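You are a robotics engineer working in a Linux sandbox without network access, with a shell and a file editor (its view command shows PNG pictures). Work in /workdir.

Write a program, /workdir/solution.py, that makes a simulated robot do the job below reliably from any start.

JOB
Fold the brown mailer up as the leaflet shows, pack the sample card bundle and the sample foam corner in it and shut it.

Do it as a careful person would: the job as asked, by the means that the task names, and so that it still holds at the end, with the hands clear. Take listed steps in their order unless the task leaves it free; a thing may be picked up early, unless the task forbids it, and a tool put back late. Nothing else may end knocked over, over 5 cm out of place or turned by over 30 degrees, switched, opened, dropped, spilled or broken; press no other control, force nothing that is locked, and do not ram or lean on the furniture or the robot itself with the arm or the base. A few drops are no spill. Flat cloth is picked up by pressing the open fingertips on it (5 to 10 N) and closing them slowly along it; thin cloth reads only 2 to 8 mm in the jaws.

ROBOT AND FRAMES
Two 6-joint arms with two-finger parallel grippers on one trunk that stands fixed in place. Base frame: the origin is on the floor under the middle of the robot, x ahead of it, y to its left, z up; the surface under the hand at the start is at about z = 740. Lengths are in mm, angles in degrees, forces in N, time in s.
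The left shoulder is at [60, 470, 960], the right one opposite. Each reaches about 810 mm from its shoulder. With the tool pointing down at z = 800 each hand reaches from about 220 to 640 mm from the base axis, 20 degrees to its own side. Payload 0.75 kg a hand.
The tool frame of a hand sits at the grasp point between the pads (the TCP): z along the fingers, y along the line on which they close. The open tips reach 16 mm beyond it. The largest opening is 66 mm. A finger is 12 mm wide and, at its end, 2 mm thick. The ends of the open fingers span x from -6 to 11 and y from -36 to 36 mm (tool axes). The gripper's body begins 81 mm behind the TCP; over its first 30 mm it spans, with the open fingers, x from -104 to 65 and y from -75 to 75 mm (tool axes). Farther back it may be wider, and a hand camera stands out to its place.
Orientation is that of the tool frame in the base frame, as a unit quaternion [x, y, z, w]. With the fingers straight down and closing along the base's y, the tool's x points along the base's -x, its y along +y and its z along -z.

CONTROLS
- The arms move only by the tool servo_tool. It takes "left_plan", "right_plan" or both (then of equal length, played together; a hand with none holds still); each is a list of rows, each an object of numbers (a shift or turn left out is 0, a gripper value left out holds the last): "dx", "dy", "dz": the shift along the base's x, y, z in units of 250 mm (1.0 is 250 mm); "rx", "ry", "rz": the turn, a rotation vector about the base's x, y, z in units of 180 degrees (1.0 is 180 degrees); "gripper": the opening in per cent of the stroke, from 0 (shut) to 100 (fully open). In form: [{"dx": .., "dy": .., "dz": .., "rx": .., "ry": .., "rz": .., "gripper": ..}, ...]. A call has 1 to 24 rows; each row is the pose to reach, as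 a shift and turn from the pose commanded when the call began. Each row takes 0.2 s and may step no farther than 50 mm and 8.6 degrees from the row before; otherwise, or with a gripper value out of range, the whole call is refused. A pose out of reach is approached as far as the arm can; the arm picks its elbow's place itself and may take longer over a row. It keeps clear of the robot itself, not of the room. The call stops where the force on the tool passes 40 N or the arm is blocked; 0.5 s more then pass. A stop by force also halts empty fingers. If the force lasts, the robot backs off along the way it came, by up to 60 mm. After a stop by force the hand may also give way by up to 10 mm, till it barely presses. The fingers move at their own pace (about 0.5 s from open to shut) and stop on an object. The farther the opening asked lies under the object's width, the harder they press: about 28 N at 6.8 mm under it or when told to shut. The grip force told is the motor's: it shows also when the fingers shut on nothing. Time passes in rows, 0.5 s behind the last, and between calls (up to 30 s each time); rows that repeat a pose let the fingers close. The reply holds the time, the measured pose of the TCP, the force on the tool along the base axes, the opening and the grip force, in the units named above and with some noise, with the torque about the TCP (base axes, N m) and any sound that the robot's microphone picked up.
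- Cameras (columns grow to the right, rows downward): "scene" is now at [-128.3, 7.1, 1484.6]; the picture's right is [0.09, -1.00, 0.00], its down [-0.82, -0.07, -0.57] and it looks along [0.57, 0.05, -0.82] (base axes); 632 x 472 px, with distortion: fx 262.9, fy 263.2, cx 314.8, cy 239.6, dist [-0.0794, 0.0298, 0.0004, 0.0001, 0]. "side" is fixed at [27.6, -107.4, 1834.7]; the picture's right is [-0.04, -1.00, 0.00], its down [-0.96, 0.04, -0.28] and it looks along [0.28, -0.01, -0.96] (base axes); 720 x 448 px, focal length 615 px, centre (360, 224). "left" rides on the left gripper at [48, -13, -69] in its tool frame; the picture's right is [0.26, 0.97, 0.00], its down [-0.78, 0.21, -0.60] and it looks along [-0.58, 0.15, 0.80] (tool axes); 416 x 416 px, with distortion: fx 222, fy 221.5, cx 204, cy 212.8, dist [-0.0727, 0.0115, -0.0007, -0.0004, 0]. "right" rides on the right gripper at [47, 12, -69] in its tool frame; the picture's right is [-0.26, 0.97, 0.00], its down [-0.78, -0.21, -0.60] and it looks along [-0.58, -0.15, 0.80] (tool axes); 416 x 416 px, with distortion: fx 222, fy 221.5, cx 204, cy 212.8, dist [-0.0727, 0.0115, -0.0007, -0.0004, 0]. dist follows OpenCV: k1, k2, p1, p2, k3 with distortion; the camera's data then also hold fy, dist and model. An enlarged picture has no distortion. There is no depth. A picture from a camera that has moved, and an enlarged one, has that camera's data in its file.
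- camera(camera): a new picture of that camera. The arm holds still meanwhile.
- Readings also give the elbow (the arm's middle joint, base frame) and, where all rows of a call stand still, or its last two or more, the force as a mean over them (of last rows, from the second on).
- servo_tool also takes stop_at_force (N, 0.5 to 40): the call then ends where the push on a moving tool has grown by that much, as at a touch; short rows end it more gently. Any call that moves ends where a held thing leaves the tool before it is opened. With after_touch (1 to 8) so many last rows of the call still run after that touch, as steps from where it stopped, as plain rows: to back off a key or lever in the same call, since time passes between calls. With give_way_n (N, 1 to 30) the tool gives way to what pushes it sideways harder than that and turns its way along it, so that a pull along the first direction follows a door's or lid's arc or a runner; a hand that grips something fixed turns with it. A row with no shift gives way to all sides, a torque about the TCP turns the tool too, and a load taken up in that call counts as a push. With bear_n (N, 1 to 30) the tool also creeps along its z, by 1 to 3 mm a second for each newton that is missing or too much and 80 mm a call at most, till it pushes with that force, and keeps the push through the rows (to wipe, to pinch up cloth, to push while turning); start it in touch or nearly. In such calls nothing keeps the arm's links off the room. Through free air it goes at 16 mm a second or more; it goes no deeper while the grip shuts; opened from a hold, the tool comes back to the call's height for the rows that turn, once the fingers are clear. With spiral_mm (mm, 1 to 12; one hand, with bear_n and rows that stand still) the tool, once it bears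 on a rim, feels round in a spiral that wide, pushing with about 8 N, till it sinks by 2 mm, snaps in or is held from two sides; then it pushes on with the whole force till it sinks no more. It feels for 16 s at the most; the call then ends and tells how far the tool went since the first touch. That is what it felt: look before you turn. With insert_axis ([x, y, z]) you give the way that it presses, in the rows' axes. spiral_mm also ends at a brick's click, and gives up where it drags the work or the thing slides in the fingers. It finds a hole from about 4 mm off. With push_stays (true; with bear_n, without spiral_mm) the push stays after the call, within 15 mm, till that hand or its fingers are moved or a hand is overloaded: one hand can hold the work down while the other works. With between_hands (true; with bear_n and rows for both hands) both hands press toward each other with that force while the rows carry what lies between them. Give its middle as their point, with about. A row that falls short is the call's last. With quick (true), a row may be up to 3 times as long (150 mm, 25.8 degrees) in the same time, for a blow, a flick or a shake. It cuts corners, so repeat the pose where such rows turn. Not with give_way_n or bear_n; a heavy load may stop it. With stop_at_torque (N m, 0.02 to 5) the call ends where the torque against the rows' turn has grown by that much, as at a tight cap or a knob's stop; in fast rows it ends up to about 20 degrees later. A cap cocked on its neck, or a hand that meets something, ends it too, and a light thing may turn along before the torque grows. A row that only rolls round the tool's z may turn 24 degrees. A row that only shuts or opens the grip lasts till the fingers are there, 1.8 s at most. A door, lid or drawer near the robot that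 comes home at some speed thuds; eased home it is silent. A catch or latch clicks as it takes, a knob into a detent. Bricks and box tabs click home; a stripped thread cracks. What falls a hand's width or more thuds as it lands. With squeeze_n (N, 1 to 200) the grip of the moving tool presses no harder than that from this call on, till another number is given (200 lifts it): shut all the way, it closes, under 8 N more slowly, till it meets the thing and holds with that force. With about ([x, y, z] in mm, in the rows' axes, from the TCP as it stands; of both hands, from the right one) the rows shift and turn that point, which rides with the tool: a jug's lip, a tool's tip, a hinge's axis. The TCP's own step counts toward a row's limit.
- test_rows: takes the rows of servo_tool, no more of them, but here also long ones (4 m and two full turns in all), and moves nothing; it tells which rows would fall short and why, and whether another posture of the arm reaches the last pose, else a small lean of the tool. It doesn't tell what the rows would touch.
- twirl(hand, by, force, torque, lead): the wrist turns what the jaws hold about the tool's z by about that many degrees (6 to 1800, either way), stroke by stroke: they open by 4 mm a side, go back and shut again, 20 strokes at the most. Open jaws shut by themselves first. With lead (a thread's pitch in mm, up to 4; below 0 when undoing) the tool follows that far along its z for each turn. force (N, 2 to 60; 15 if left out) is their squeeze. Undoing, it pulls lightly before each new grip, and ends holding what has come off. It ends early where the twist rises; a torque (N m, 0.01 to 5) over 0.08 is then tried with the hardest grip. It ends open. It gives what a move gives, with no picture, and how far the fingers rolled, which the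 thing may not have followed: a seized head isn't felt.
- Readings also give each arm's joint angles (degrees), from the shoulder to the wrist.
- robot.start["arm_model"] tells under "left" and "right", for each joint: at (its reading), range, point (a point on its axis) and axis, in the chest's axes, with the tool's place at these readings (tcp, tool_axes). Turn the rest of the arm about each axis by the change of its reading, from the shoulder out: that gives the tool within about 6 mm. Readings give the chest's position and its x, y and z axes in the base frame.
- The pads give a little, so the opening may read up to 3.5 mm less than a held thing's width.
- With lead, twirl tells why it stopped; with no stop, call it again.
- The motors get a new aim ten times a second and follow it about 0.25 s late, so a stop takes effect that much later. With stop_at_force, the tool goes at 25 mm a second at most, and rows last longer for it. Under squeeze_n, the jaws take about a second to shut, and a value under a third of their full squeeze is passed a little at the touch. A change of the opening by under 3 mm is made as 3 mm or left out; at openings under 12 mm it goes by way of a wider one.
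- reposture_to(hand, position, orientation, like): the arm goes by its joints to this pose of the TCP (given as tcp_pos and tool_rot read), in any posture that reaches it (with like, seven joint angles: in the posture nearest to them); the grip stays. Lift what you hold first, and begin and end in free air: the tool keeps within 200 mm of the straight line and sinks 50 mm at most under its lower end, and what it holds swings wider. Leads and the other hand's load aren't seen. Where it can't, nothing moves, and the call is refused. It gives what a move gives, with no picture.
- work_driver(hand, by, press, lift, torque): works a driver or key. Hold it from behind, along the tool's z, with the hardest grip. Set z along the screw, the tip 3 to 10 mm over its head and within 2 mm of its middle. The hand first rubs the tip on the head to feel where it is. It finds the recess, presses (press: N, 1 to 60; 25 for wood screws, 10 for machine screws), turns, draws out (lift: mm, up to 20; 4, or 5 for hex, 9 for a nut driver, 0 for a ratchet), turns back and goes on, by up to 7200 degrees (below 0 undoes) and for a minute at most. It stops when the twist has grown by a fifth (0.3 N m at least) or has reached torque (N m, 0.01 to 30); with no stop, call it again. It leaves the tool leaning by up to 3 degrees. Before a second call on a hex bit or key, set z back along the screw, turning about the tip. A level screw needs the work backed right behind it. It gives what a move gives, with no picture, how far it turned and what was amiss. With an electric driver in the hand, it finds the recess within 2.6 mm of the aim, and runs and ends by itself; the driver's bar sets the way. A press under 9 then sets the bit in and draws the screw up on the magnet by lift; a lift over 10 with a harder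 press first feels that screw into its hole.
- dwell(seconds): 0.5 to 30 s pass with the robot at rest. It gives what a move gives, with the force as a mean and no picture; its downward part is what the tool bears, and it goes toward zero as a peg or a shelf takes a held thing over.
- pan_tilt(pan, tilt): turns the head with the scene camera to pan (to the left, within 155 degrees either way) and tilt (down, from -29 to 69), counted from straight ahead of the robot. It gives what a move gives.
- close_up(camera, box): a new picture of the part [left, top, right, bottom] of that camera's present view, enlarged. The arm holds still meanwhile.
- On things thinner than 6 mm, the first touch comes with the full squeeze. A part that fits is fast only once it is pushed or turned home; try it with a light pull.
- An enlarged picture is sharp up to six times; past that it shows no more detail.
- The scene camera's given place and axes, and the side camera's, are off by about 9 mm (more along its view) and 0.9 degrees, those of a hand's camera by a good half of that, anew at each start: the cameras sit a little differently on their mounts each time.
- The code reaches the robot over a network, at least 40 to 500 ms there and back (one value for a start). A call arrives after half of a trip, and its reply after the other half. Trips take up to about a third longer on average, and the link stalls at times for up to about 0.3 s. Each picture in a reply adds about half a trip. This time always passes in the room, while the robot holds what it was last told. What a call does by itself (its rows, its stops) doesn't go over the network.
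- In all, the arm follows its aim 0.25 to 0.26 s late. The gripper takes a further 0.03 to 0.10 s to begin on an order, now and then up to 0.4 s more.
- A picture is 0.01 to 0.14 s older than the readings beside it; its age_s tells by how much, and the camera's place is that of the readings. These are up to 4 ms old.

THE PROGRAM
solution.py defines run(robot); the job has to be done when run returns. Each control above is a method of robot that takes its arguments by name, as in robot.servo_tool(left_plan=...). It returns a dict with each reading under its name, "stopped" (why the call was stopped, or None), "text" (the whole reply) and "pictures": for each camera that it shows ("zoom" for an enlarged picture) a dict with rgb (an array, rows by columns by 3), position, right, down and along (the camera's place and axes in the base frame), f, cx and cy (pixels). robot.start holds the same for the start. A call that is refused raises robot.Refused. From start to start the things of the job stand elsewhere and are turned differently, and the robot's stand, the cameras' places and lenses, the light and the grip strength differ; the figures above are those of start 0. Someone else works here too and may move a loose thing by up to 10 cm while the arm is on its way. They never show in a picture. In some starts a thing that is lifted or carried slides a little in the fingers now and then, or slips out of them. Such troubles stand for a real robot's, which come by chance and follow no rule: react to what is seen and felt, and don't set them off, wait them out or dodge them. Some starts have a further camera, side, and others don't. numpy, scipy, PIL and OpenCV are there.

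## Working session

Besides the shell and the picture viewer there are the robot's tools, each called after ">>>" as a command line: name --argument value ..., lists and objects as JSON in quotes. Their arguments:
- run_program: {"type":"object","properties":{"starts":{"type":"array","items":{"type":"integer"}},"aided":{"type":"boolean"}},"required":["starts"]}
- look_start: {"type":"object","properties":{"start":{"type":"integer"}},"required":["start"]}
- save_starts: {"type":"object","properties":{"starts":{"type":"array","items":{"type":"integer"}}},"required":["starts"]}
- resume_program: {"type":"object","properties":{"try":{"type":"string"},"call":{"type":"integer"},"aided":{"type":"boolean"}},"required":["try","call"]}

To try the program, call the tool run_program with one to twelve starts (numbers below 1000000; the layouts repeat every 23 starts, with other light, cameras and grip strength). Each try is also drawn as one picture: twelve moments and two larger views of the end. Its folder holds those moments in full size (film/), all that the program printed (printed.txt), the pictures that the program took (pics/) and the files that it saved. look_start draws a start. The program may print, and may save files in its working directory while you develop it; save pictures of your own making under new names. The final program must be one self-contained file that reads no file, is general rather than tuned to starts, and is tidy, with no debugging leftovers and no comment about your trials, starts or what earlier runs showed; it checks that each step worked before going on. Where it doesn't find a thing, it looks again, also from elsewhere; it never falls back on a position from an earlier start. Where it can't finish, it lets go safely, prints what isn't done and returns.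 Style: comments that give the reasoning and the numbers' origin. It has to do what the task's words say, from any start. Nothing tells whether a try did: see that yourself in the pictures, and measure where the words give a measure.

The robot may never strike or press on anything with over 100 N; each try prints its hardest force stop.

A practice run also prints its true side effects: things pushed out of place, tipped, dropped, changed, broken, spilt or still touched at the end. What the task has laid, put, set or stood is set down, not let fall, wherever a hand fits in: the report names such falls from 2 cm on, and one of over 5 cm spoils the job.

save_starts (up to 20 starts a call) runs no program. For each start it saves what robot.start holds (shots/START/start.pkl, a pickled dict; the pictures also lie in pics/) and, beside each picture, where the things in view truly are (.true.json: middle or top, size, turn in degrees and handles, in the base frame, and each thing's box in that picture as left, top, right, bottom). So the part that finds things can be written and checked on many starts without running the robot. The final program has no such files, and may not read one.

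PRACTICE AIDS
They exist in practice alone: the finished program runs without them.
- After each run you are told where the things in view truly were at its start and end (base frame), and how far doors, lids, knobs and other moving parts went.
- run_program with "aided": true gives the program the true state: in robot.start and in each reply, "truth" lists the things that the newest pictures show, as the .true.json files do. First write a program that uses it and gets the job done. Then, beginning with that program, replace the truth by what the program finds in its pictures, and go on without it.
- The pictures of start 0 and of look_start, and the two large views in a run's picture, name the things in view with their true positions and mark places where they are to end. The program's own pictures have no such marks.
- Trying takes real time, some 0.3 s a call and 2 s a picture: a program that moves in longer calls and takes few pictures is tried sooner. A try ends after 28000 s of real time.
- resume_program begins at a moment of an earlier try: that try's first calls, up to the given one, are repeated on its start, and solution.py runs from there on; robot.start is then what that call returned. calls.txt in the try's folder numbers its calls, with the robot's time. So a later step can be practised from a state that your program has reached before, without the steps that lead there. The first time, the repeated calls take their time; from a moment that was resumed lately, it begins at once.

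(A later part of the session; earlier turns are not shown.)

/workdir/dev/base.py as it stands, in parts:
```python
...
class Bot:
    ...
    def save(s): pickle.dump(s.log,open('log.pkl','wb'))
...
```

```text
truly, at the end (base frame, mm): brown mailer middle [347.0, 6.0, 741.0], turned -89.0 degrees; sample card bundle middle [346.0, 43.0, 751.0], turned -90.0 degrees; brown mailer inside top [351.0, 6.0, 743.0], turned -89.0 degrees; sample foam corner middle [341.0, -29.0, 751.0], turned -90.0 degrees; brown mailer left wall top middle [345.0, 96.0, 804.0], turned to 93.8 degrees (shut 90.0, open 0.0); brown mailer right wall top middle [349.0, -84.0, 804.0], turned to 94.1 degrees (shut 90.0, open 0.0); brown mailer left outer wall middle [345.0, 100.0, 773.0], turned to 89.6 degrees (shut 90.0, open 0.0); brown mailer left front ear middle [313.0, 95.0, 772.0], turned to 89.5 degrees (shut 90.0, open 0.0); brown mailer left inner wall middle [345.0, 93.0, 773.0], turned to 85.5 degrees (shut 90.0, open 0.0); brown mailer right front ear middle [317.0, -85.0, 772.0], turned to 89.5 degrees (shut 90.0, open 0.0); brown mailer right outer wall middle [349.0, -87.0, 773.0], turned to 89.6 degrees (shut 90.0, open 0.0); brown mailer left back ear middle [376.0, 97.0, 771.0], turned to 89.5 degrees (shut 90.0, open 0.0); brown mailer left lid wing middle [346.0, 83.0, 780.0], turned to 103.3 degrees (shut 90.0, open 0.0); brown mailer right inner wall middle [349.0, -80.0, 773.0], turned to 85.2 degrees (shut 90.0, open 0.0); brown mailer right lid wing middle [350.0, -74.0, 779.0], turned to 95.4 degrees (shut 90.0, open 0.0); brown mailer right back ear middle [380.0, -83.0, 771.0], turned to 89.5 degrees (shut 90.0, open 0.0)
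truly, parts that move: brown mailer left inner wall turns from 90 (shut) to 0 (open) degrees: 0 at the start, 0 to 132.1 on the way, 85.5 at the end; brown mailer left wall top turns from 90 (shut) to 0 (open) degrees: 0 at the start, -0.4 to 95.1 on the way, 93.8 at the end; brown mailer left outer wall turns from 90 (shut) to 0 (open) degrees: -0 at the start, -0.1 to 90.5 on the way, 89.6 at the end; brown mailer left front ear turns from 90 (shut) to 0 (open) degrees: -0 at the start, -54.3 to 172 on the way, 89.5 at the end; brown mailer left back ear turns from 90 (shut) to 0 (open) degrees: 0 at the start, -3.2 to 157.2 on the way, 89.5 at the end; brown mailer left lid wing turns from 90 (shut) to 0 (open) degrees: 0 at the start, -14.1 to 172 on the way, 103.3 at the end; brown mailer front wall turns from 90 (shut) to 0 (open) degrees: 0 at the start, 0 to 155.3 on the way, 89.3 at the end; brown mailer back wall turns from 90 (shut) to 0 (open) degrees: -0 at the start, -0.2 to 119.6 on the way, 89.3 at the end
The mailer is folded, packed and shut.

start 312: the program ran to its end; ended at 1722 s after 753 calls; force stops 1, the hardest at 40 N; side effects: none; picture: runs/117_start312/film.png
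truly, at the start (base frame, mm): brown mailer middle [253.0, -77.0, 741.0], turned -82.0 degrees; sample card bundle middle [281.0, 251.0, 748.0], turned 71.0 degrees; brown mailer inside top [257.0, -77.0, 743.0], turned -82.0 degrees; sample foam corner middle [360.0, -388.0, 748.0], turned -158.0 degrees; mailer leaflet middle [592.0, -402.0, 873.0], turned -89.0 degrees; brown mailer left back ear middle [324.0, 48.0, 741.0], turned to 0.0 degrees (shut 90.0, open 0.0); brown mailer left lid wing middle [412.0, 51.0, 741.0], turned to 0.0 degrees (shut 90.0, open 0.0); brown mailer left wall top middle [232.0, 81.0, 741.0], turned to 0.0 degrees (shut 90.0, open 0.0); brown mailer left outer wall middle [236.0, 47.0, 741.0], turned to -0.0 degrees (shut 90.0, open 0.0); brown mailer left inner wall middle [227.0, 115.0, 741.0], turned to 0.0 degrees (shut 90.0, open 0.0); brown mailer right inner wall middle [279.0, -270.0, 741.0], turned to 0.0 degrees (shut 90.0, open 0.0); brown mailer right back ear middle [354.0, -179.0, 741.0], turned to 0.0 degrees (shut 90.0, open 0.0); brown mailer right lid wing middle [441.0, -158.0, 741.0], turned to 0.0 degrees (shut 90.0, open 0.0); brown mailer back wall middle [340.0, -65.0, 741.0], turned to -0.0 degrees (shut 90.0, open 0.0); brown mailer right wall top middle [275.0, -236.0, 741.0], turned to 0.0 degrees (shut 90.0, open 0.0); brown mailer lid middle [426.0, -54.0, 741.0], turned to -0.0 degrees (shut 90.0, open 0.0)
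truly, at the end (base frame, mm): brown mailer middle [338.0, 8.0, 741.0], turned -90.0 degrees; sample card bundle middle [339.0, 46.0, 751.0], turned -92.0 degrees; brown mailer inside top [342.0, 8.0, 743.0], turned -90.0 degrees; sample foam corner middle [331.0, -24.0, 751.0], turned -89.0 degrees; mailer leaflet middle [592.0, -402.0, 873.0], turned -89.0 degrees; brown mailer left wall top middle [338.0, 98.0, 804.0], turned to 94.0 degrees (shut 90.0, open 0.0); brown mailer left outer wall middle [338.0, 101.0, 773.0], turned to 89.6 degrees (shut 90.0, open 0.0); brown mailer right wall top middle [338.0, -83.0, 804.0], turned to 94.1 degrees (shut 90.0, open 0.0); brown mailer left front ear middle [307.0, 98.0, 772.0], turned to 89.5 degrees (shut 90.0, open 0.0); brown mailer left inner wall middle [338.0, 94.0, 773.0], turned to 85.4 degrees (shut 90.0, open 0.0); brown mailer left back ear middle [369.0, 98.0, 771.0], turned to 89.5 degrees (shut 90.0, open 0.0); brown mailer left lid wing middle [340.0, 84.0, 780.0], turned to 103.3 degrees (shut 90.0, open 0.0); brown mailer right outer wall middle [338.0, -86.0, 773.0], turned to 89.6 degrees (shut 90.0, open 0.0); brown mailer right front ear middle [306.0, -82.0, 772.0], turned to 89.5 degrees (shut 90.0, open 0.0); brown mailer right inner wall middle [338.0, -79.0, 773.0], turned to 85.2 degrees (shut 90.0, open 0.0); brown mailer right back ear middle [369.0, -83.0, 771.0], turned to 89.5 degrees (shut 90.0, open 0.0)
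truly, parts that move: brown mailer left back ear turns from 90 (shut) to 0 (open) degrees: 0 at the start, -1.3 to 155.5 on the way, 89.5 at the end; brown mailer left lid wing turns from 90 (shut) to 0 (open) degrees: 0 at the start, -14 to 172 on the way, 103.3 at the end; brown mailer left wall top turns from 90 (shut) to 0 (open) degrees: 0 at the start, -0.5 to 95 on the way, 94 at the end; brown mailer left outer wall turns from 90 (shut) to 0 (open) degrees: -0 at the start, -0 to 90.5 on the way, 89.6 at the end; brown mailer left inner wall turns from 90 (shut) to 0 (open) degrees: 0 at the start, 0 to 130.8 on the way, 85.4 at the end; brown mailer right inner wall turns from 90 (shut) to 0 (open) degrees: 0 at the start, 0 to 130.5 on the way, 85.2 at the end; brown mailer right back ear turns from 90 (shut) to 0 (open) degrees: 0 at the start, -4 to 155.9 on the way, 89.5 at the end; brown mailer right lid wing turns from 90 (shut) to 0 (open) degrees: 0 at the start, -2.7 to 172 on the way, 95.7 at the end
The mailer is folded, packed and shut.

start 314: the program ran to its end; ended at 1437 s after 673 calls; force stops 0; side effects: none; picture: runs/117_start314/film.png
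truly, at the start (base frame, mm): brown mailer middle [328.0, -53.0, 741.0], turned -111.0 degrees; sample card bundle middle [323.0, 226.0, 748.0], turned -2.0 degrees; brown mailer inside top [332.0, -55.0, 743.0], turned -111.0 degrees; sample foam corner middle [343.0, -340.0, 748.0], turned 90.0 degrees; brown mailer left front ear middle [289.0, 85.0, 741.0], turned to -0.0 degrees (shut 90.0, open 0.0); brown mailer left wall top middle [386.0, 96.0, 741.0], turned to 0.0 degrees (shut 90.0, open 0.0); brown mailer left outer wall middle [373.0, 63.0, 741.0], turned to -0.0 degrees (shut 90.0, open 0.0); brown mailer left inner wall middle [398.0, 128.0, 741.0], turned to 0.0 degrees (shut 90.0, open 0.0); brown mailer left back ear middle [451.0, 22.0, 741.0], turned to 0.0 degrees (shut 90.0, open 0.0); brown mailer front wall middle [246.0, -22.0, 741.0], turned to 0.0 degrees (shut 90.0, open 0.0); brown mailer right outer wall middle [283.0, -170.0, 741.0], turned to -0.0 degrees (shut 90.0, open 0.0); brown mailer right back ear middle [367.0, -192.0, 741.0], turned to 0.0 degrees (shut 90.0, open 0.0); brown mailer right wall top middle [270.0, -202.0, 741.0], turned to 0.0 degrees (shut 90.0, open 0.0); brown mailer back wall middle [410.0, -85.0, 741.0], turned to -0.0 degrees (shut 90.0, open 0.0); brown mailer right inner wall middle [258.0, -234.0, 741.0], turned to 0.0 degrees (shut 90.0, open 0.0); brown mailer right front ear middle [206.0, -129.0, 741.0], turned to -0.0 degrees (shut 90.0, open 0.0)
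truly, at the end (base frame, mm): brown mailer middle [352.0, 9.0, 741.0], turned -92.0 degrees; sample card bundle middle [355.0, 47.0, 751.0], turned -95.0 degrees; brown mailer inside top [356.0, 9.0, 743.0], turned -92.0 degrees; sample foam corner middle [358.0, -25.0, 751.0], turned 178.0 degrees; brown mailer left wall top middle [355.0, 99.0, 804.0], turned to 93.8 degrees (shut 90.0, open 0.0); brown mailer right wall top middle [348.0, -81.0, 804.0], turned to 94.0 degrees (shut 90.0, open 0.0); brown mailer left front ear middle [323.0, 100.0, 772.0], turned to 89.5 degrees (shut 90.0, open 0.0); brown mailer left outer wall middle [355.0, 103.0, 773.0], turned to 89.6 degrees (shut 90.0, open 0.0); brown mailer left inner wall middle [355.0, 96.0, 773.0], turned to 85.5 degrees (shut 90.0, open 0.0); brown mailer right outer wall middle [348.0, -84.0, 773.0], turned to 89.6 degrees (shut 90.0, open 0.0); brown mailer right front ear middle [317.0, -80.0, 772.0], turned to 89.5 degrees (shut 90.0, open 0.0); brown mailer left back ear middle [386.0, 98.0, 771.0], turned to 89.5 degrees (shut 90.0, open 0.0); brown mailer left lid wing middle [355.0, 86.0, 780.0], turned to 103.2 degrees (shut 90.0, open 0.0); brown mailer right inner wall middle [348.0, -77.0, 773.0], turned to 85.4 degrees (shut 90.0, open 0.0); brown mailer right back ear middle [379.0, -82.0, 771.0], turned to 89.5 degrees (shut 90.0, open 0.0); brown mailer right lid wing middle [350.0, -71.0, 779.0], turned to 94.5 degrees (shut 90.0, open 0.0)
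truly, parts that move: brown mailer left front ear turns from 90 (shut) to 0 (open) degrees: -0 at the start, -74.6 to 167.8 on the way, 89.5 at the end; brown mailer left wall top turns from 90 (shut) to 0 (open) degrees: 0 at the start, -0.5 to 95 on the way, 93.8 at the end; brown mailer left outer wall turns from 90 (shut) to 0 (open) degrees: -0 at the start, -0 to 90.5 on the way, 89.6 at the end; brown mailer left inner wall turns from 90 (shut) to 0 (open) degrees: 0 at the start, 0 to 135.7 on the way, 85.5 at the end; brown mailer left back ear turns from 90 (shut) to 0 (open) degrees: 0 at the start, -2.5 to 156.6 on the way, 89.5 at the end; brown mailer front wall turns from 90 (shut) to 0 (open) degrees: 0 at the start, 0 to 160.7 on the way, 89.2 at the end; brown mailer right outer wall turns from 90 (shut) to 0 (open) degrees: -0 at the start, -0 to 90.5 on the way, 89.6 at the end; brown mailer right back ear turns from 90 (shut) to 0 (open) degrees: 0 at the start, -3.4 to 156 on the way, 89.5 at the end
The mailer is folded, packed and shut.

start 315: the program ran to its end; ended at 1623 s after 748 calls; force stops 0; side effects: none; picture: runs/117_start315/film.png
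truly, at the start (base frame, mm): brown mailer middle [325.0, -21.0, 741.0], turned -80.0 degrees; sample card bundle middle [371.0, 244.0, 748.0], turned -79.0 degrees; brown mailer inside top [329.0, -20.0, 743.0], turned -80.0 degrees; sample foam corner middle [410.0, -340.0, 748.0], turned -62.0 degrees; brown mailer left outer wall middle [303.0, 102.0, 741.0], turned to -0.0 degrees (shut 90.0, open 0.0); brown mailer right outer wall middle [348.0, -144.0, 741.0], turned to -0.0 degrees (shut 90.0, open 0.0); brown mailer left back ear middle [390.0, 108.0, 741.0], turned to 0.0 degrees (shut 90.0, open 0.0); brown mailer left wall top middle [296.0, 136.0, 741.0], turned to 0.0 degrees (shut 90.0, open 0.0); brown mailer right wall top middle [354.0, -178.0, 741.0], turned to 0.0 degrees (shut 90.0, open 0.0); brown mailer right front ear middle [261.0, -150.0, 741.0], turned to -0.0 degrees (shut 90.0, open 0.0); brown mailer left inner wall middle [290.0, 170.0, 741.0], turned to 0.0 degrees (shut 90.0, open 0.0); brown mailer right inner wall middle [360.0, -212.0, 741.0], turned to 0.0 degrees (shut 90.0, open 0.0); brown mailer right back ear middle [431.0, -119.0, 741.0], turned to 0.0 degrees (shut 90.0, open 0.0); brown mailer left front ear middle [219.0, 76.0, 741.0], turned to -0.0 degrees (shut 90.0, open 0.0); brown mailer back wall middle [412.0, -5.0, 741.0], turned to -0.0 degrees (shut 90.0, open 0.0); brown mailer front wall middle [239.0, -37.0, 741.0], turned to 0.0 degrees (shut 90.0, open 0.0)
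truly, at the end (base frame, mm): brown mailer middle [343.0, 6.0, 741.0], turned -93.0 degrees; sample card bundle middle [346.0, 44.0, 751.0], turned 82.0 degrees; brown mailer inside top [347.0, 5.0, 743.0], turned -93.0 degrees; sample foam corner middle [349.0, -28.0, 751.0], turned 176.0 degrees; brown mailer left wall top middle [348.0, 96.0, 804.0], turned to 94.0 degrees (shut 90.0, open 0.0); brown mailer right wall top middle [338.0, -84.0, 804.0], turned to 93.9 degrees (shut 90.0, open 0.0); brown mailer left front ear middle [316.0, 97.0, 772.0], turned to 89.5 degrees (shut 90.0, open 0.0); brown mailer left outer wall middle [348.0, 99.0, 773.0], turned to 89.6 degrees (shut 90.0, open 0.0); brown mailer left inner wall middle [347.0, 92.0, 773.0], turned to 85.4 degrees (shut 90.0, open 0.0); brown mailer right outer wall middle [338.0, -88.0, 773.0], turned to 89.6 degrees (shut 90.0, open 0.0); brown mailer left back ear middle [378.0, 94.0, 771.0], turned to 89.5 degrees (shut 90.0, open 0.0); brown mailer right front ear middle [306.0, -83.0, 772.0], turned to 89.5 degrees (shut 90.0, open 0.0); brown mailer left lid wing middle [348.0, 82.0, 780.0], turned to 103.3 degrees (shut 90.0, open 0.0); brown mailer right inner wall middle [338.0, -81.0, 773.0], turned to 85.4 degrees (shut 90.0, open 0.0); brown mailer right back ear middle [369.0, -86.0, 771.0], turned to 89.5 degrees (shut 90.0, open 0.0); brown mailer right lid wing middle [340.0, -74.0, 779.0], turned to 95.0 degrees (shut 90.0, open 0.0)
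truly, parts that move: brown mailer left outer wall turns from 90 (shut) to 0 (open) degrees: -0 at the start, -0 to 90.5 on the way, 89.6 at the end; brown mailer right outer wall turns from 90 (shut) to 0 (open) degrees: -0 at the start, -0 to 90.5 on the way, 89.6 at the end; brown mailer left back ear turns from 90 (shut) to 0 (open) degrees: 0 at the start, -2.6 to 157.8 on the way, 89.5 at the end; brown mailer left wall top turns from 90 (shut) to 0 (open) degrees: 0 at the start, -0.8 to 95 on the way, 94 at the end; brown mailer right wall top turns from 90 (shut) to 0 (open) degrees: 0 at the start, -0.7 to 95 on the way, 93.9 at the end; brown mailer right front ear turns from 90 (shut) to 0 (open) degrees: -0 at the start, -54.1 to 167.7 on the way, 89.5 at the end; brown mailer left inner wall turns from 90 (shut) to 0 (open) degrees: 0 at the start, -0.1 to 124.9 on the way, 85.4 at the end; brown mailer right inner wall turns from 90 (shut) to 0 (open) degrees: 0 at the start, -0.6 to 131.9 on the way, 85.4 at the end
The mailer is folded, packed and shut.

start 317: the program ran to its end; ended at 1607 s after 734 calls; force stops 0; side effects: none; picture: runs/117_start317/film.png
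truly, at the start (base frame, mm): brown mailer middle [326.0, -28.0, 741.0], turned -123.0 degrees; sample card bundle middle [570.0, 274.0, 748.0], turned -39.0 degrees; brown mailer inside top [329.0, -30.0, 743.0], turned -123.0 degrees; sample foam corner middle [451.0, -327.0, 748.0], turned -56.0 degrees; brown mailer right back ear middle [335.0, -172.0, 741.0], turned to 0.0 degrees (shut 90.0, open 0.0); brown mailer right lid wing middle [414.0, -212.0, 741.0], turned to 0.0 degrees (shut 90.0, open 0.0); brown mailer back wall middle [399.0, -77.0, 741.0], turned to -0.0 degrees (shut 90.0, open 0.0); brown mailer lid middle [471.0, -124.0, 741.0], turned to -0.0 degrees (shut 90.0, open 0.0); brown mailer right outer wall middle [257.0, -132.0, 741.0], turned to -0.0 degrees (shut 90.0, open 0.0); brown mailer right wall top middle [238.0, -161.0, 741.0], turned to 0.0 degrees (shut 90.0, open 0.0); brown mailer right inner wall middle [219.0, -190.0, 741.0], turned to 0.0 degrees (shut 90.0, open 0.0); brown mailer tuck flap middle [540.0, -170.0, 741.0], turned to -0.0 degrees (shut 90.0, open 0.0); brown mailer left lid wing middle [530.0, -37.0, 741.0], turned to 0.0 degrees (shut 90.0, open 0.0); brown mailer right front ear middle [190.0, -76.0, 741.0], turned to -0.0 degrees (shut 90.0, open 0.0); brown mailer left back ear middle [462.0, 20.0, 741.0], turned to 0.0 degrees (shut 90.0, open 0.0); brown mailer front wall middle [253.0, 20.0, 741.0], turned to 0.0 degrees (shut 90.0, open 0.0)
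truly, at the end (base frame, mm): brown mailer middle [346.0, 14.0, 741.0], turned -91.0 degrees; sample card bundle middle [346.0, 52.0, 751.0], turned -93.0 degrees; brown mailer inside top [350.0, 14.0, 743.0], turned -91.0 degrees; sample foam corner middle [355.0, -23.0, 751.0], turned 179.0 degrees; brown mailer left wall top middle [346.0, 105.0, 804.0], turned to 94.0 degrees (shut 90.0, open 0.0); brown mailer left outer wall middle [346.0, 108.0, 773.0], turned to 89.6 degrees (shut 90.0, open 0.0); brown mailer left front ear middle [315.0, 105.0, 772.0], turned to 89.5 degrees (shut 90.0, open 0.0); brown mailer right wall top middle [345.0, -76.0, 804.0], turned to 93.9 degrees (shut 90.0, open 0.0); brown mailer left inner wall middle [346.0, 101.0, 773.0], turned to 85.3 degrees (shut 90.0, open 0.0); brown mailer left back ear middle [377.0, 104.0, 771.0], turned to 89.5 degrees (shut 90.0, open 0.0); brown mailer left lid wing middle [347.0, 91.0, 780.0], turned to 103.3 degrees (shut 90.0, open 0.0); brown mailer right outer wall middle [345.0, -79.0, 773.0], turned to 89.6 degrees (shut 90.0, open 0.0); brown mailer right front ear middle [313.0, -75.0, 772.0], turned to 89.5 degrees (shut 90.0, open 0.0); brown mailer right inner wall middle [345.0, -72.0, 773.0], turned to 85.4 degrees (shut 90.0, open 0.0); brown mailer right back ear middle [376.0, -76.0, 771.0], turned to 89.5 degrees (shut 90.0, open 0.0); brown mailer right lid wing middle [346.0, -66.0, 779.0], turned to 94.7 degrees (shut 90.0, open 0.0)
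truly, parts that move: brown mailer right back ear turns from 90 (shut) to 0 (open) degrees: 0 at the start, -1.4 to 155.3 on the way, 89.5 at the end; brown mailer right lid wing turns from 90 (shut) to 0 (open) degrees: 0 at the start, -2.1 to 172 on the way, 94.7 at the end; brown mailer back wall turns from 90 (shut) to 0 (open) degrees: -0 at the start, -0 to 127 on the way, 89.2 at the end; brown mailer lid turns from 90 (shut) to 0 (open) degrees: -0 at the start, -16.7 to 91.4 on the way, 91.4 at the end; brown mailer right outer wall turns from 90 (shut) to 0 (open) degrees: -0 at the start, -0 to 90.5 on the way, 89.6 at the end; brown mailer right wall top turns from 90 (shut) to 0 (open) degrees: 0 at the start, -0.7 to 95.1 on the way, 93.9 at the end; brown mailer right inner wall turns from 90 (shut) to 0 (open) degrees: 0 at the start, 0 to 130.8 on the way, 85.4 at the end; brown mailer tuck flap turns from 90 (shut) to 0 (open) degrees: -0 at the start, -0 to 121.1 on the way, 88.2 at the end
The mailer is folded, packed and shut.

start 320: the program ran to its end; ended at 1763 s after 770 calls; force stops 0; side effects: none; picture: runs/117_start320/film.png
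truly, at the start (base frame, mm): brown mailer middle [279.0, -58.0, 741.0], turned -113.0 degrees; sample card bundle middle [534.0, 138.0, 748.0], turned -76.0 degrees; brown mailer inside top [282.0, -60.0, 743.0], turned -113.0 degrees; sample foam corner middle [305.0, -322.0, 748.0], turned -94.0 degrees; brown mailer left outer wall middle [328.0, 57.0, 741.0], turned to -0.0 degrees (shut 90.0, open 0.0); brown mailer left wall top middle [341.0, 89.0, 741.0], turned to 0.0 degrees (shut 90.0, open 0.0); brown mailer left back ear middle [403.0, 14.0, 741.0], turned to 0.0 degrees (shut 90.0, open 0.0); brown mailer left inner wall middle [355.0, 120.0, 741.0], turned to 0.0 degrees (shut 90.0, open 0.0); brown mailer right lid wing middle [398.0, -224.0, 741.0], turned to 0.0 degrees (shut 90.0, open 0.0); brown mailer right back ear middle [313.0, -198.0, 741.0], turned to 0.0 degrees (shut 90.0, open 0.0); brown mailer left front ear middle [244.0, 81.0, 741.0], turned to -0.0 degrees (shut 90.0, open 0.0); brown mailer back wall middle [360.0, -93.0, 741.0], turned to -0.0 degrees (shut 90.0, open 0.0); brown mailer left lid wing middle [481.0, -30.0, 741.0], turned to 0.0 degrees (shut 90.0, open 0.0); brown mailer lid middle [439.0, -127.0, 741.0], turned to -0.0 degrees (shut 90.0, open 0.0); brown mailer front wall middle [198.0, -24.0, 741.0], turned to 0.0 degrees (shut 90.0, open 0.0); brown mailer right outer wall middle [230.0, -173.0, 741.0], turned to -0.0 degrees (shut 90.0, open 0.0)
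truly, at the end (base frame, mm): brown mailer middle [347.0, 11.0, 741.0], turned -88.0 degrees; sample card bundle middle [351.0, 50.0, 751.0], turned -91.0 degrees; brown mailer inside top [351.0, 11.0, 743.0], turned -88.0 degrees; sample foam corner middle [341.0, -24.0, 751.0], turned -90.0 degrees; brown mailer left wall top middle [344.0, 101.0, 804.0], turned to 94.1 degrees (shut 90.0, open 0.0); brown mailer right wall top middle [350.0, -79.0, 804.0], turned to 94.1 degrees (shut 90.0, open 0.0); brown mailer left outer wall middle [344.0, 104.0, 773.0], turned to 89.6 degrees (shut 90.0, open 0.0); brown mailer left front ear middle [312.0, 100.0, 772.0], turned to 89.5 degrees (shut 90.0, open 0.0); brown mailer left inner wall middle [344.0, 97.0, 773.0], turned to 85.3 degrees (shut 90.0, open 0.0); brown mailer left back ear middle [375.0, 102.0, 771.0], turned to 89.5 degrees (shut 90.0, open 0.0); brown mailer right outer wall middle [350.0, -83.0, 773.0], turned to 89.6 degrees (shut 90.0, open 0.0); brown mailer left lid wing middle [344.0, 88.0, 783.0], turned to 103.2 degrees (shut 90.0, open 0.0); brown mailer right inner wall middle [350.0, -75.0, 773.0], turned to 85.3 degrees (shut 90.0, open 0.0); brown mailer right lid wing middle [350.0, -69.0, 783.0], turned to 95.9 degrees (shut 90.0, open 0.0); brown mailer right back ear middle [381.0, -78.0, 771.0], turned to 89.5 degrees (shut 90.0, open 0.0); mailer leaflet middle [667.0, -366.0, 873.0], turned -88.0 degrees
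truly, parts that move: brown mailer left outer wall turns from 90 (shut) to 0 (open) degrees: -0 at the start, -0 to 90.5 on the way, 89.6 at the end; brown mailer left wall top turns from 90 (shut) to 0 (open) degrees: 0 at the start, -0.4 to 95 on the way, 94.1 at the end; brown mailer left back ear turns from 90 (shut) to 0 (open) degrees: 0 at the start, -3.1 to 156.2 on the way, 89.5 at the end; brown mailer left inner wall turns from 90 (shut) to 0 (open) degrees: 0 at the start, 0 to 135.3 on the way, 85.3 at the end; brown mailer right lid wing turns from 90 (shut) to 0 (open) degrees: 0 at the start, -1.6 to 172 on the way, 95.9 at the end; brown mailer right back ear turns from 90 (shut) to 0 (open) degrees: 0 at the start, -3.2 to 157.1 on the way, 89.5 at the end; brown mailer left front ear turns from 90 (shut) to 0 (open) degrees: -0 at the start, -66.6 to 167.4 on the way, 89.5 at the end; brown mailer back wall turns from 90 (shut) to 0 (open) degrees: -0 at the start, -0.1 to 120.8 on the way, 90.8 at the end
The mailer is folded, packed and shut.

start 321: the program ran to its end; ended at 1588 s after 731 calls; force stops 0; side effects: none; picture: runs/117_start321/film.png
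truly, at the start (base frame, mm): brown mailer middle [274.0, -75.0, 741.0], turned -64.0 degrees; sample card bundle middle [377.0, 243.0, 748.0], turned 7.0 degrees; brown mailer inside top [277.0, -73.0, 743.0], turned -64.0 degrees; sample foam corner middle [284.0, -391.0, 748.0], turned -101.0 degrees; brown mailer left back ear middle [301.0, 67.0, 741.0], turned to 0.0 degrees (shut 90.0, open 0.0); brown mailer left outer wall middle [219.0, 38.0, 741.0], turned to -0.0 degrees (shut 90.0, open 0.0); brown mailer back wall middle [353.0, -36.0, 741.0], turned to -0.0 degrees (shut 90.0, open 0.0); brown mailer left wall top middle [204.0, 69.0, 741.0], turned to 0.0 degrees (shut 90.0, open 0.0); brown mailer right inner wall middle [358.0, -249.0, 741.0], turned to 0.0 degrees (shut 90.0, open 0.0); brown mailer right wall top middle [344.0, -219.0, 741.0], turned to 0.0 degrees (shut 90.0, open 0.0); brown mailer left lid wing middle [385.0, 96.0, 741.0], turned to 0.0 degrees (shut 90.0, open 0.0); brown mailer left inner wall middle [189.0, 100.0, 741.0], turned to 0.0 degrees (shut 90.0, open 0.0); brown mailer right outer wall middle [328.0, -187.0, 741.0], turned to -0.0 degrees (shut 90.0, open 0.0); brown mailer right front ear middle [246.0, -216.0, 741.0], turned to -0.0 degrees (shut 90.0, open 0.0); brown mailer lid middle [431.0, 1.0, 741.0], turned to -0.0 degrees (shut 90.0, open 0.0); brown mailer front wall middle [195.0, -113.0, 741.0], turned to 0.0 degrees (shut 90.0, open 0.0)
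truly, at the end (base frame, mm): brown mailer middle [348.0, 7.0, 741.0], turned -91.0 degrees; sample card bundle middle [353.0, 45.0, 751.0], turned -93.0 degrees; brown mailer inside top [352.0, 7.0, 743.0], turned -91.0 degrees; sample foam corner middle [339.0, -27.0, 751.0], turned -91.0 degrees; mailer leaflet middle [602.0, -377.0, 873.0], turned -88.0 degrees; brown mailer left wall top middle [350.0, 97.0, 804.0], turned to 94.2 degrees (shut 90.0, open 0.0); brown mailer left outer wall middle [351.0, 100.0, 773.0], turned to 89.6 degrees (shut 90.0, open 0.0); brown mailer right wall top middle [346.0, -83.0, 804.0], turned to 94.1 degrees (shut 90.0, open 0.0); brown mailer left inner wall middle [350.0, 93.0, 773.0], turned to 85.2 degrees (shut 90.0, open 0.0); brown mailer left back ear middle [381.0, 96.0, 771.0], turned to 89.5 degrees (shut 90.0, open 0.0); brown mailer left lid wing middle [351.0, 84.0, 780.0], turned to 103.2 degrees (shut 90.0, open 0.0); brown mailer right outer wall middle [346.0, -87.0, 773.0], turned to 89.6 degrees (shut 90.0, open 0.0); brown mailer right front ear middle [314.0, -82.0, 772.0], turned to 89.5 degrees (shut 90.0, open 0.0); brown mailer right inner wall middle [346.0, -79.0, 773.0], turned to 85.2 degrees (shut 90.0, open 0.0); brown mailer right back ear middle [377.0, -84.0, 771.0], turned to 89.5 degrees (shut 90.0, open 0.0); brown mailer right lid wing middle [347.0, -73.0, 779.0], turned to 95.0 degrees (shut 90.0, open 0.0)
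truly, parts that move: brown mailer left back ear turns from 90 (shut) to 0 (open) degrees: 0 at the start, -1.7 to 157.3 on the way, 89.5 at the end; brown mailer left outer wall turns from 90 (shut) to 0 (open) degrees: -0 at the start, -0 to 90.5 on the way, 89.6 at the end; brown mailer back wall turns from 90 (shut) to 0 (open) degrees: -0 at the start, -0 to 121.4 on the way, 88.8 at the end; brown mailer left wall top turns from 90 (shut) to 0 (open) degrees: 0 at the start, -0.3 to 95.1 on the way, 94.2 at the end; brown mailer right inner wall turns from 90 (shut) to 0 (open) degrees: 0 at the start, 0 to 129.1 on the way, 85.2 at the end; brown mailer right wall top turns from 90 (shut) to 0 (open) degrees: 0 at the start, -0.8 to 95.1 on the way, 94.1 at the end; brown mailer left lid wing turns from 90 (shut) to 0 (open) degrees: 0 at the start, -14.2 to 172 on the way, 103.2 at the end; brown mailer left inner wall turns from 90 (shut) to 0 (open) degrees: 0 at the start, 0 to 132.6 on the way, 85.2 at the end
The mailer is folded, packed and shut.
```

View /workdir/runs/117_start309/film.png

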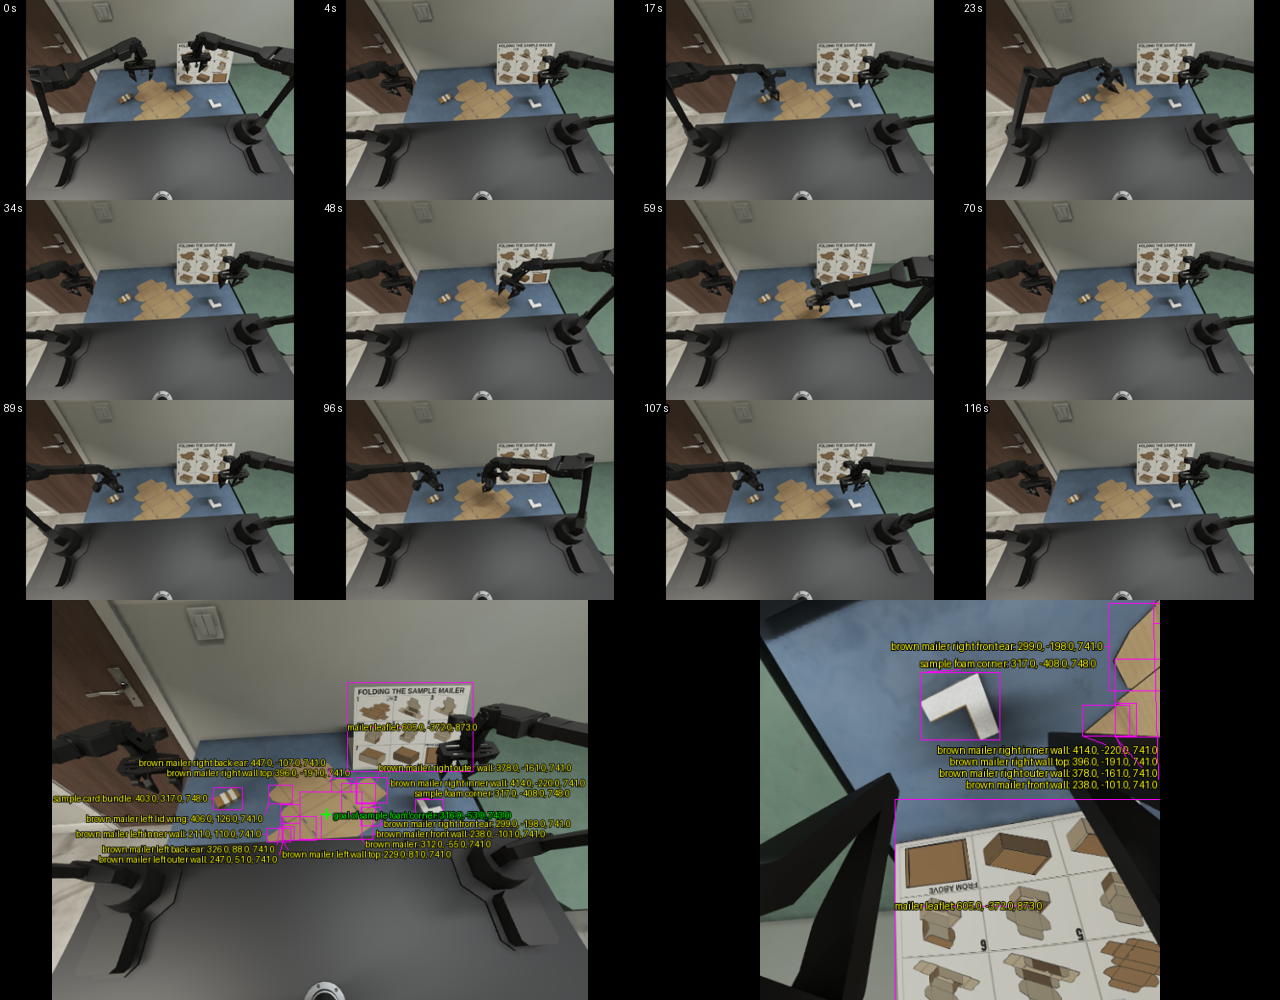

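View /workdir/runs/117_start320/film.png

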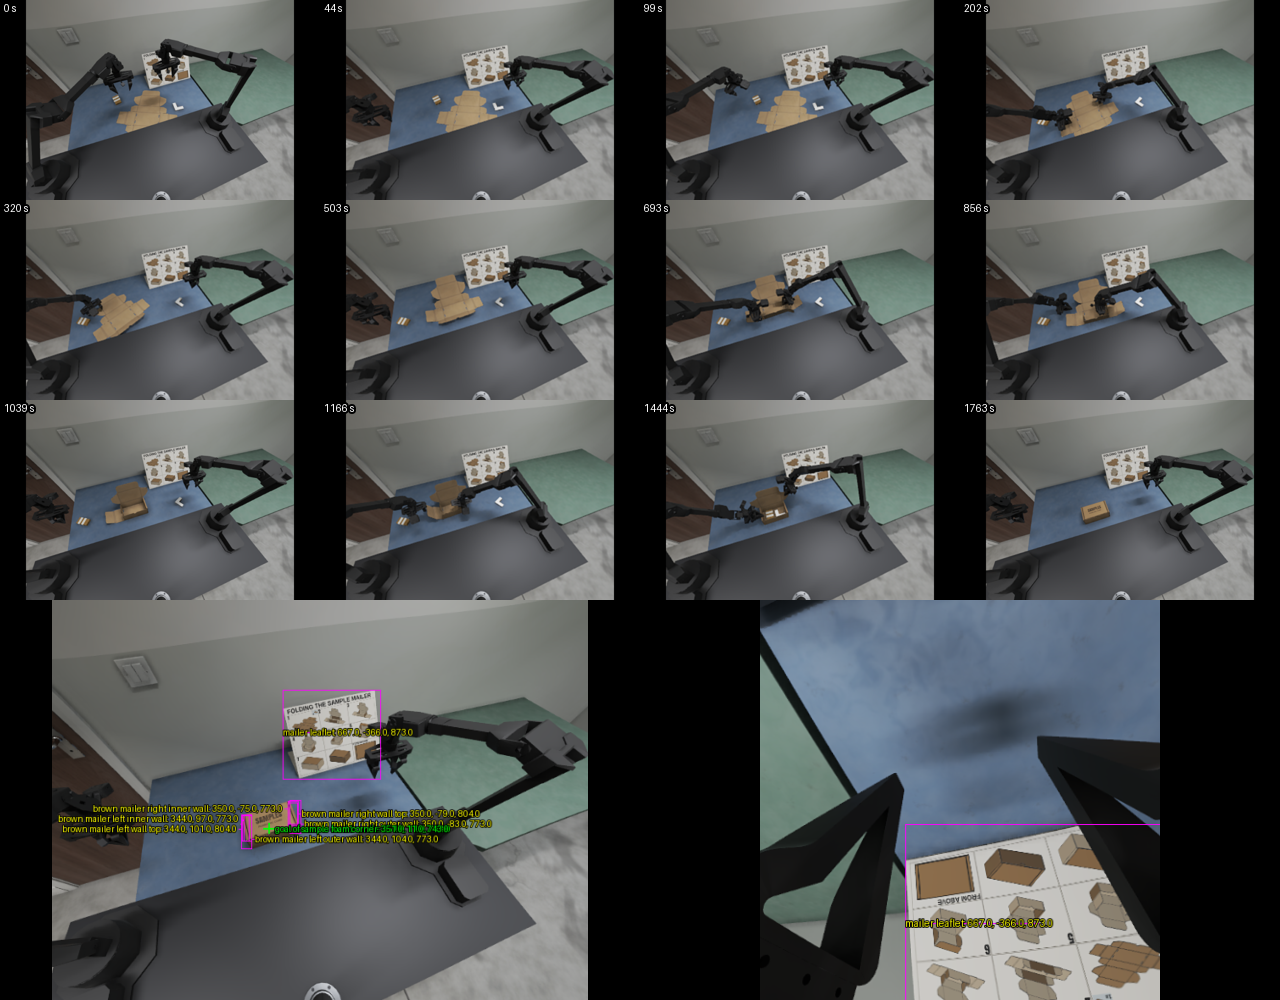

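```bash
cd /workdir; tail -18 runs/117_start309/calls.txt; ls runs/117_start320 runs/117_start320/pics | tail -20; tail -60 runs/117_start320/calls.txt | awk '{printf "%s:%s ", $1,$4}'
```

```text
48 61.3 s camera
49 62.3 s close_up
50 69.6 s camera
51 70.0 s close_up
52 71.2 s close_up
53 83.4 s servo_tool
54 85.1 s servo_tool
55 86.2 s servo_tool
56 86.3 s camera
57 87.5 s servo_tool
58 88.7 s servo_tool
59 90.8 s servo_tool
60 96.3 s servo_tool
61 101.8 s servo_tool
62 107.2 s servo_tool
63 108.1 s servo_tool
64 113.7 s servo_tool
65 115.7 s servo_tool
797_right.json
797_right.png
803_zoom.json
803_zoom.png
807_zoom.json
807_zoom.png
809_right.json
809_right.png
814_zoom.json
814_zoom.png
818_zoom.json
818_zoom.png
820_right.json
820_right.png
825_zoom.json
825_zoom.png
829_zoom.json
829_zoom.png
831_right.json
831_right.png
711:close_up 712:servo_tool 713:servo_tool 714:servo_tool 715:servo_tool 716:servo_tool 717:servo_tool 718:servo_tool 719:servo_tool 720:servo_tool 721:servo_tool 722:servo_tool 723:servo_tool 724:servo_tool 725:servo_tool 726:servo_tool 727:servo_tool 728:servo_tool 729:servo_tool 730:servo_tool 731:servo_tool 732:servo_tool 733:servo_tool 734:close_up 735:servo_tool 736:camera 737:servo_tool 738:servo_tool 739:servo_tool 740:servo_tool 741:close_up 742:servo_tool 743:servo_tool 744:servo_tool 745:close_up 746:servo_tool 747:camera 748:servo_tool 749:servo_tool 750:servo_tool 751:servo_tool 752:close_up 753:servo_tool 754:servo_tool 755:servo_tool 756:close_up 757:servo_tool 758:camera 759:servo_tool 760:servo_tool 761:servo_tool 762:servo_tool 763:close_up 764:servo_tool 765:servo_tool 766:servo_tool 767:close_up 768:servo_tool 769:camera 770:servo_tool 
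```

```bash
cd /workdir; python3 - <<'E'
from PIL import Image
import glob
d='runs/117_start320/pics/'
fs=sorted(glob.glob(d+'*.png'))[-14:]
print(fs)
names=['795_zoom','807_zoom','829_zoom','831_right']
ims=[Image.open(f) for f in fs if any(n in f for n in names)]
g=sorted(glob.glob('runs/117_start321/pics/*.png'))[-2:]
ims+=[Image.open(f) for f in g]
print([i.size for i in ims])
W=Image.new('RGB',(640*3,480*2))
for k,i in enumerate(ims):
    i=i.copy(); i.thumbnail((640,480)); W.paste(i,(640*(k%3),480*(k//3)))
W.save('v/m.png')
E
for s in 313 299 303 307 311 312 314 315 317 321; do echo $s $(tail -30 runs/117_start$s/calls.txt | awk '{printf "%s", substr($4,1,2)}' | sed 's/se/./g'); done
```

```text
['runs/117_start320/pics/765_zoom.png', 'runs/117_start320/pics/767_right.png', 'runs/117_start320/pics/772_zoom.png', 'runs/117_start320/pics/795_zoom.png', 'runs/117_start320/pics/797_right.png', 'runs/117_start320/pics/803_zoom.png', 'runs/117_start320/pics/807_zoom.png', 'runs/117_start320/pics/809_right.png', 'runs/117_start320/pics/814_zoom.png', 'runs/117_start320/pics/818_zoom.png', 'runs/117_start320/pics/820_right.png', 'runs/117_start320/pics/825_zoom.png', 'runs/117_start320/pics/829_zoom.png', 'runs/117_start320/pics/831_right.png']
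[(632, 472), (632, 472), (632, 472), (416, 416), (632, 472), (416, 416)]
313 ca....cl....................cl.ca.
299 .cl.ca....cl.................cl.ca.
303 ....cl.....................cl.ca.
307 ..cl.......................cl.ca.
311 ca....cl....................cl.ca.
312 ...............cl.ca....cl...cl.ca.
314 ca....cl....................cl.ca.
315 ..........................cl.ca.
317 ...cl......................cl.ca.
321 .cl......................rerecl.ca.
```

View /workdir/v/m.png

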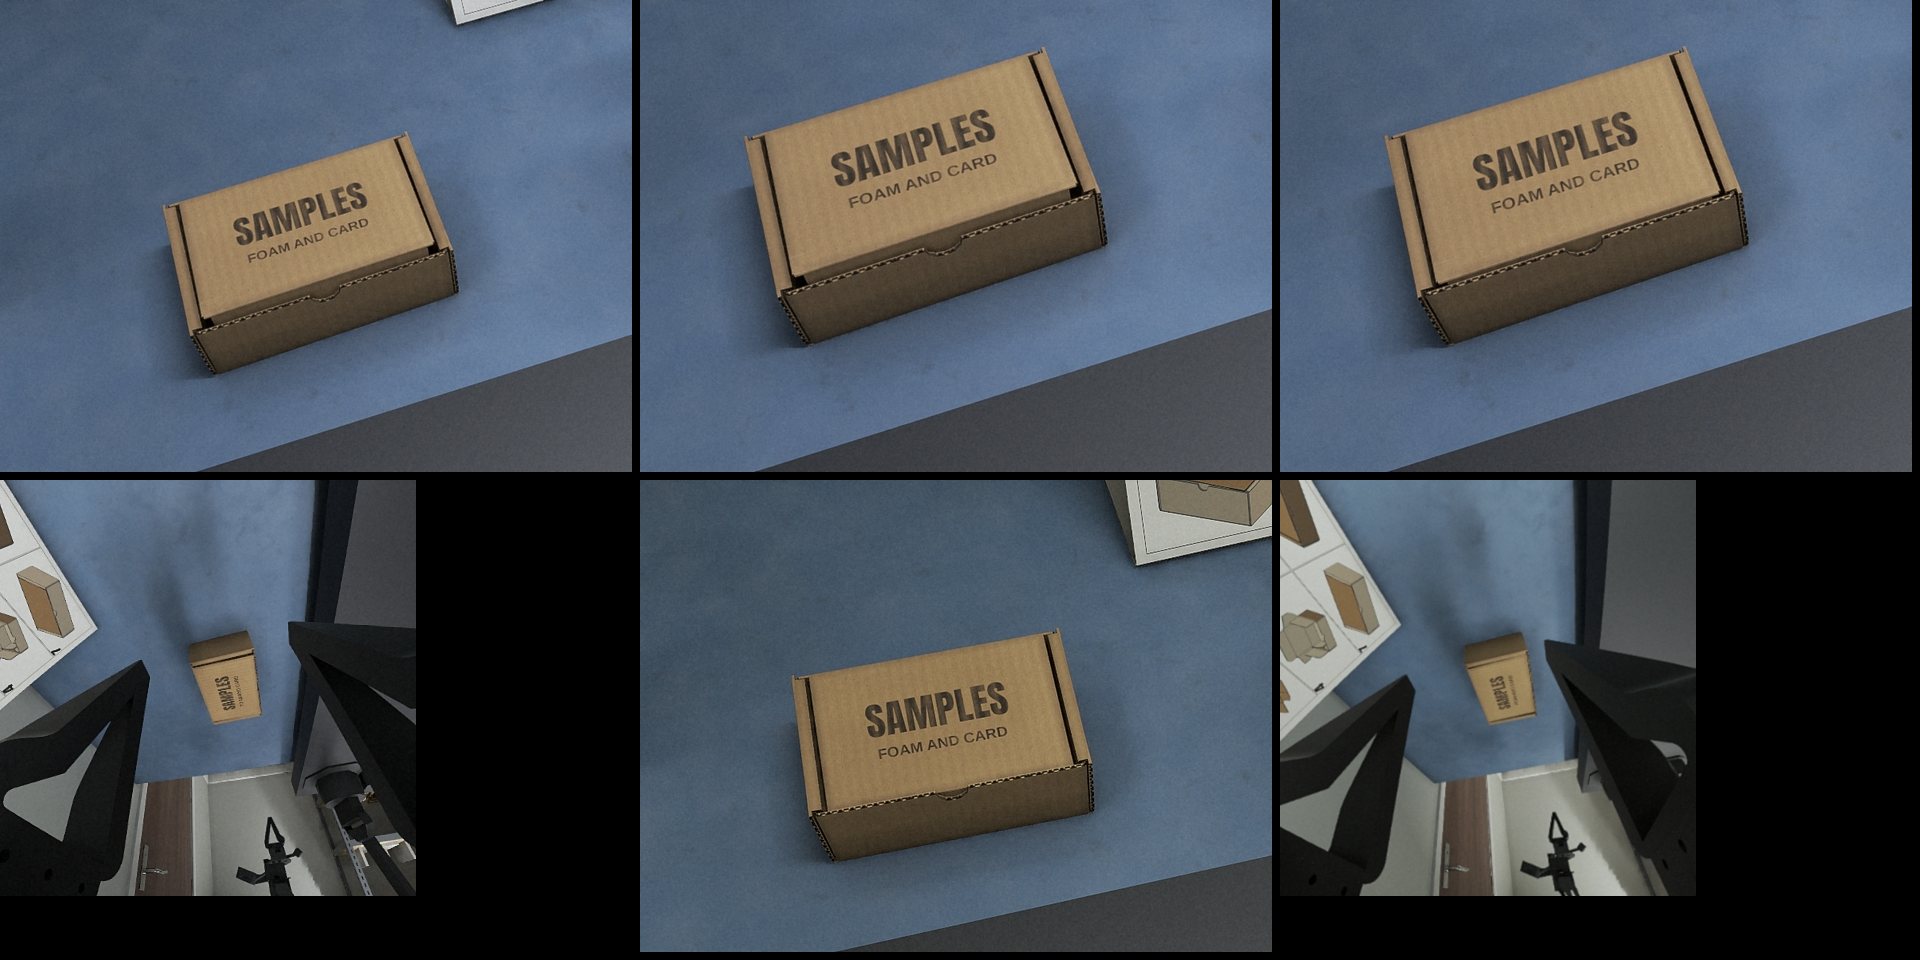

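```bash
cd /workdir; python3 - <<'E'
from PIL import Image
import glob
d='runs/117_start320/pics/'
names=['803_zoom','814_zoom','825_zoom','807_zoom','818_zoom','829_zoom']
ims=[Image.open(d+n+'.png') for n in names]
W=Image.new('RGB',(640*3,480*2))
for k,i in enumerate(ims):
    if k<3: i=i.crop((180,190,500,430)).resize((640,480),Image.LANCZOS)
    W.paste(i,(640*(k%3),480*(k//3)))
W.save('v/m.png')
E
grep -h "flush?\|^    lid \|true" runs/11[3-5]*/notes.txt | tail -90 | tr '\n' ';' | sed 's/  */ /g'; sed -n 734,770p runs/117_start320/calls.txt | tr '\n' ';'
```

```text
 lid 0 0 0 0; true flap=0 lw=-2 lid=-1 rw=-1; lid -4 5 0 95; true flap=0 lw=-2 lid=-3 rw=97; lid 2 60 102 95; true flap=62 lw=104 lid=0 rw=96; lid 86 90 102 95; true lw=103 rw=96; flush? 0.96; lid -2 0 0 0; true flap=0 lw=-2 lid=-2 rw=-1; lid -4 5 0 95; true flap=0 lw=-2 lid=-3 rw=94; lid 0 65 102 95; true flap=64 lw=104 lid=-0 rw=93; lid 86 90 102 95; true lw=103 rw=93; flush? 0.95; lid -2 0 0 0; true flap=0 lw=-2 lid=-3 rw=-1; lid 0 -10 0 95; true flap=0 lw=-2 lid=-3 rw=96; lid 0 70 102 95; true flap=66 lw=104 lid=-0 rw=96; lid 86 85 102 95; true lw=103 rw=96; flush? 0.94; lid 0 -5 0 0; true flap=0 lw=-2 lid=-2 rw=-1; lid -4 5 0 95; true flap=0 lw=-2 lid=-2 rw=94; lid 2 55 102 95; true flap=61 lw=104 lid=-0 rw=94; lid 86 90 102 95; true lid=91 rw=94; flush? 0.94; lid 0 -5 0 0; true flap=0 lw=-3 lid=-2 rw=-1; lid 0 -5 0 95; true flap=0 lw=-3 lid=-2 rw=94; lid 2 65 102 95; true flap=65 lw=104 lid=-0 rw=94; lid 86 90 102 95; true lw=103 rw=94; flush? 0.94; lid 0 0 0 0; true flap=0 lw=-2 lid=-2 rw=-1; lid -4 5 0 95; true flap=0 lw=-2 lid=-3 rw=96; lid 2 60 102 95; true flap=62 lw=104 lid=-0 rw=96; lid 90 90 102 95; true lw=103 rw=96; flush? 0.93; lid 0 -5 -10 0; true flap=0 lw=-3 lid=-2 rw=-1; lid -4 5 0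 95; true flap=0 lw=-3 lid=-3 rw=95; lid 0 65 102 95; true flap=67 lw=104 lid=-1 rw=95; lid 88 90 102 95; true lw=103 rw=95; flush? 0.94; lid -4 5 0 0; true flap=0 lw=-2 lid=-2 rw=-1; lid -4 5 0 95; true flap=0 lw=-2 lid=-4 rw=95; lid 0 60 102 95; true flap=63 lw=104 lid=-1 rw=95; lid 86 90 102 95; true lw=103 rw=95; flush? 0.95; lid 0 -5 0 0; true flap=0 lw=-2 lid=-1 rw=-2; lid -4 5 0 95; true flap=0 lw=-2 lid=-3 rw=94; lid 0 70 102 95; true flap=67 lw=104 lid=-1 rw=94; lid 86 85 102 95; true lw=103 rw=94; flush? 0.96; lid 0 0 0 0; true flap=0 lw=-3 lid=-1 rw=-1; lid 0 -5 -10 95; true flap=0 lw=-3 lid=-2 rw=96; lid 2 65 102 95; true flap=65 lw=104 lid=0 rw=96; lid 86 85 102 95; true lw=103 rw=96; flush? 0.95;734 1670.8 s close_up;735 1675.9 s servo_tool;736 1676.4 s camera;737 1681.2 s servo_tool;738 1685.7 s servo_tool;739 1687.3 s servo_tool;740 1690.1 s servo_tool;741 1690.5 s close_up;742 1692.7 s servo_tool;743 1694.2 s servo_tool;744 1697.8 s servo_tool;745 1698.3 s close_up;746 1703.5 s servo_tool;747 1703.9 s camera;748 1708.5 s servo_tool;749 1713.0 s servo_tool;750 1714.5 s servo_tool;751 1717.3 s servo_tool;752 1717.7 s close_up;753 1719.9 s servo_tool;754 1721.5 s servo_tool;755 1725.1 s servo_tool;756 1725.6 s close_up;757 1730.8 s servo_tool;758 1731.2 s camera;759 1735.8 s servo_tool;760 1740.4 s servo_tool;761 1742.0 s servo_tool;762 1744.7 s servo_tool;763 1745.1 s close_up;764 1747.2 s servo_tool;765 1748.8 s servo_tool;766 1752.4 s servo_tool;767 1752.9 s close_up;768 1757.9 s servo_tool;769 1758.3 s camera;770 1763.1 s servo_tool;
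```

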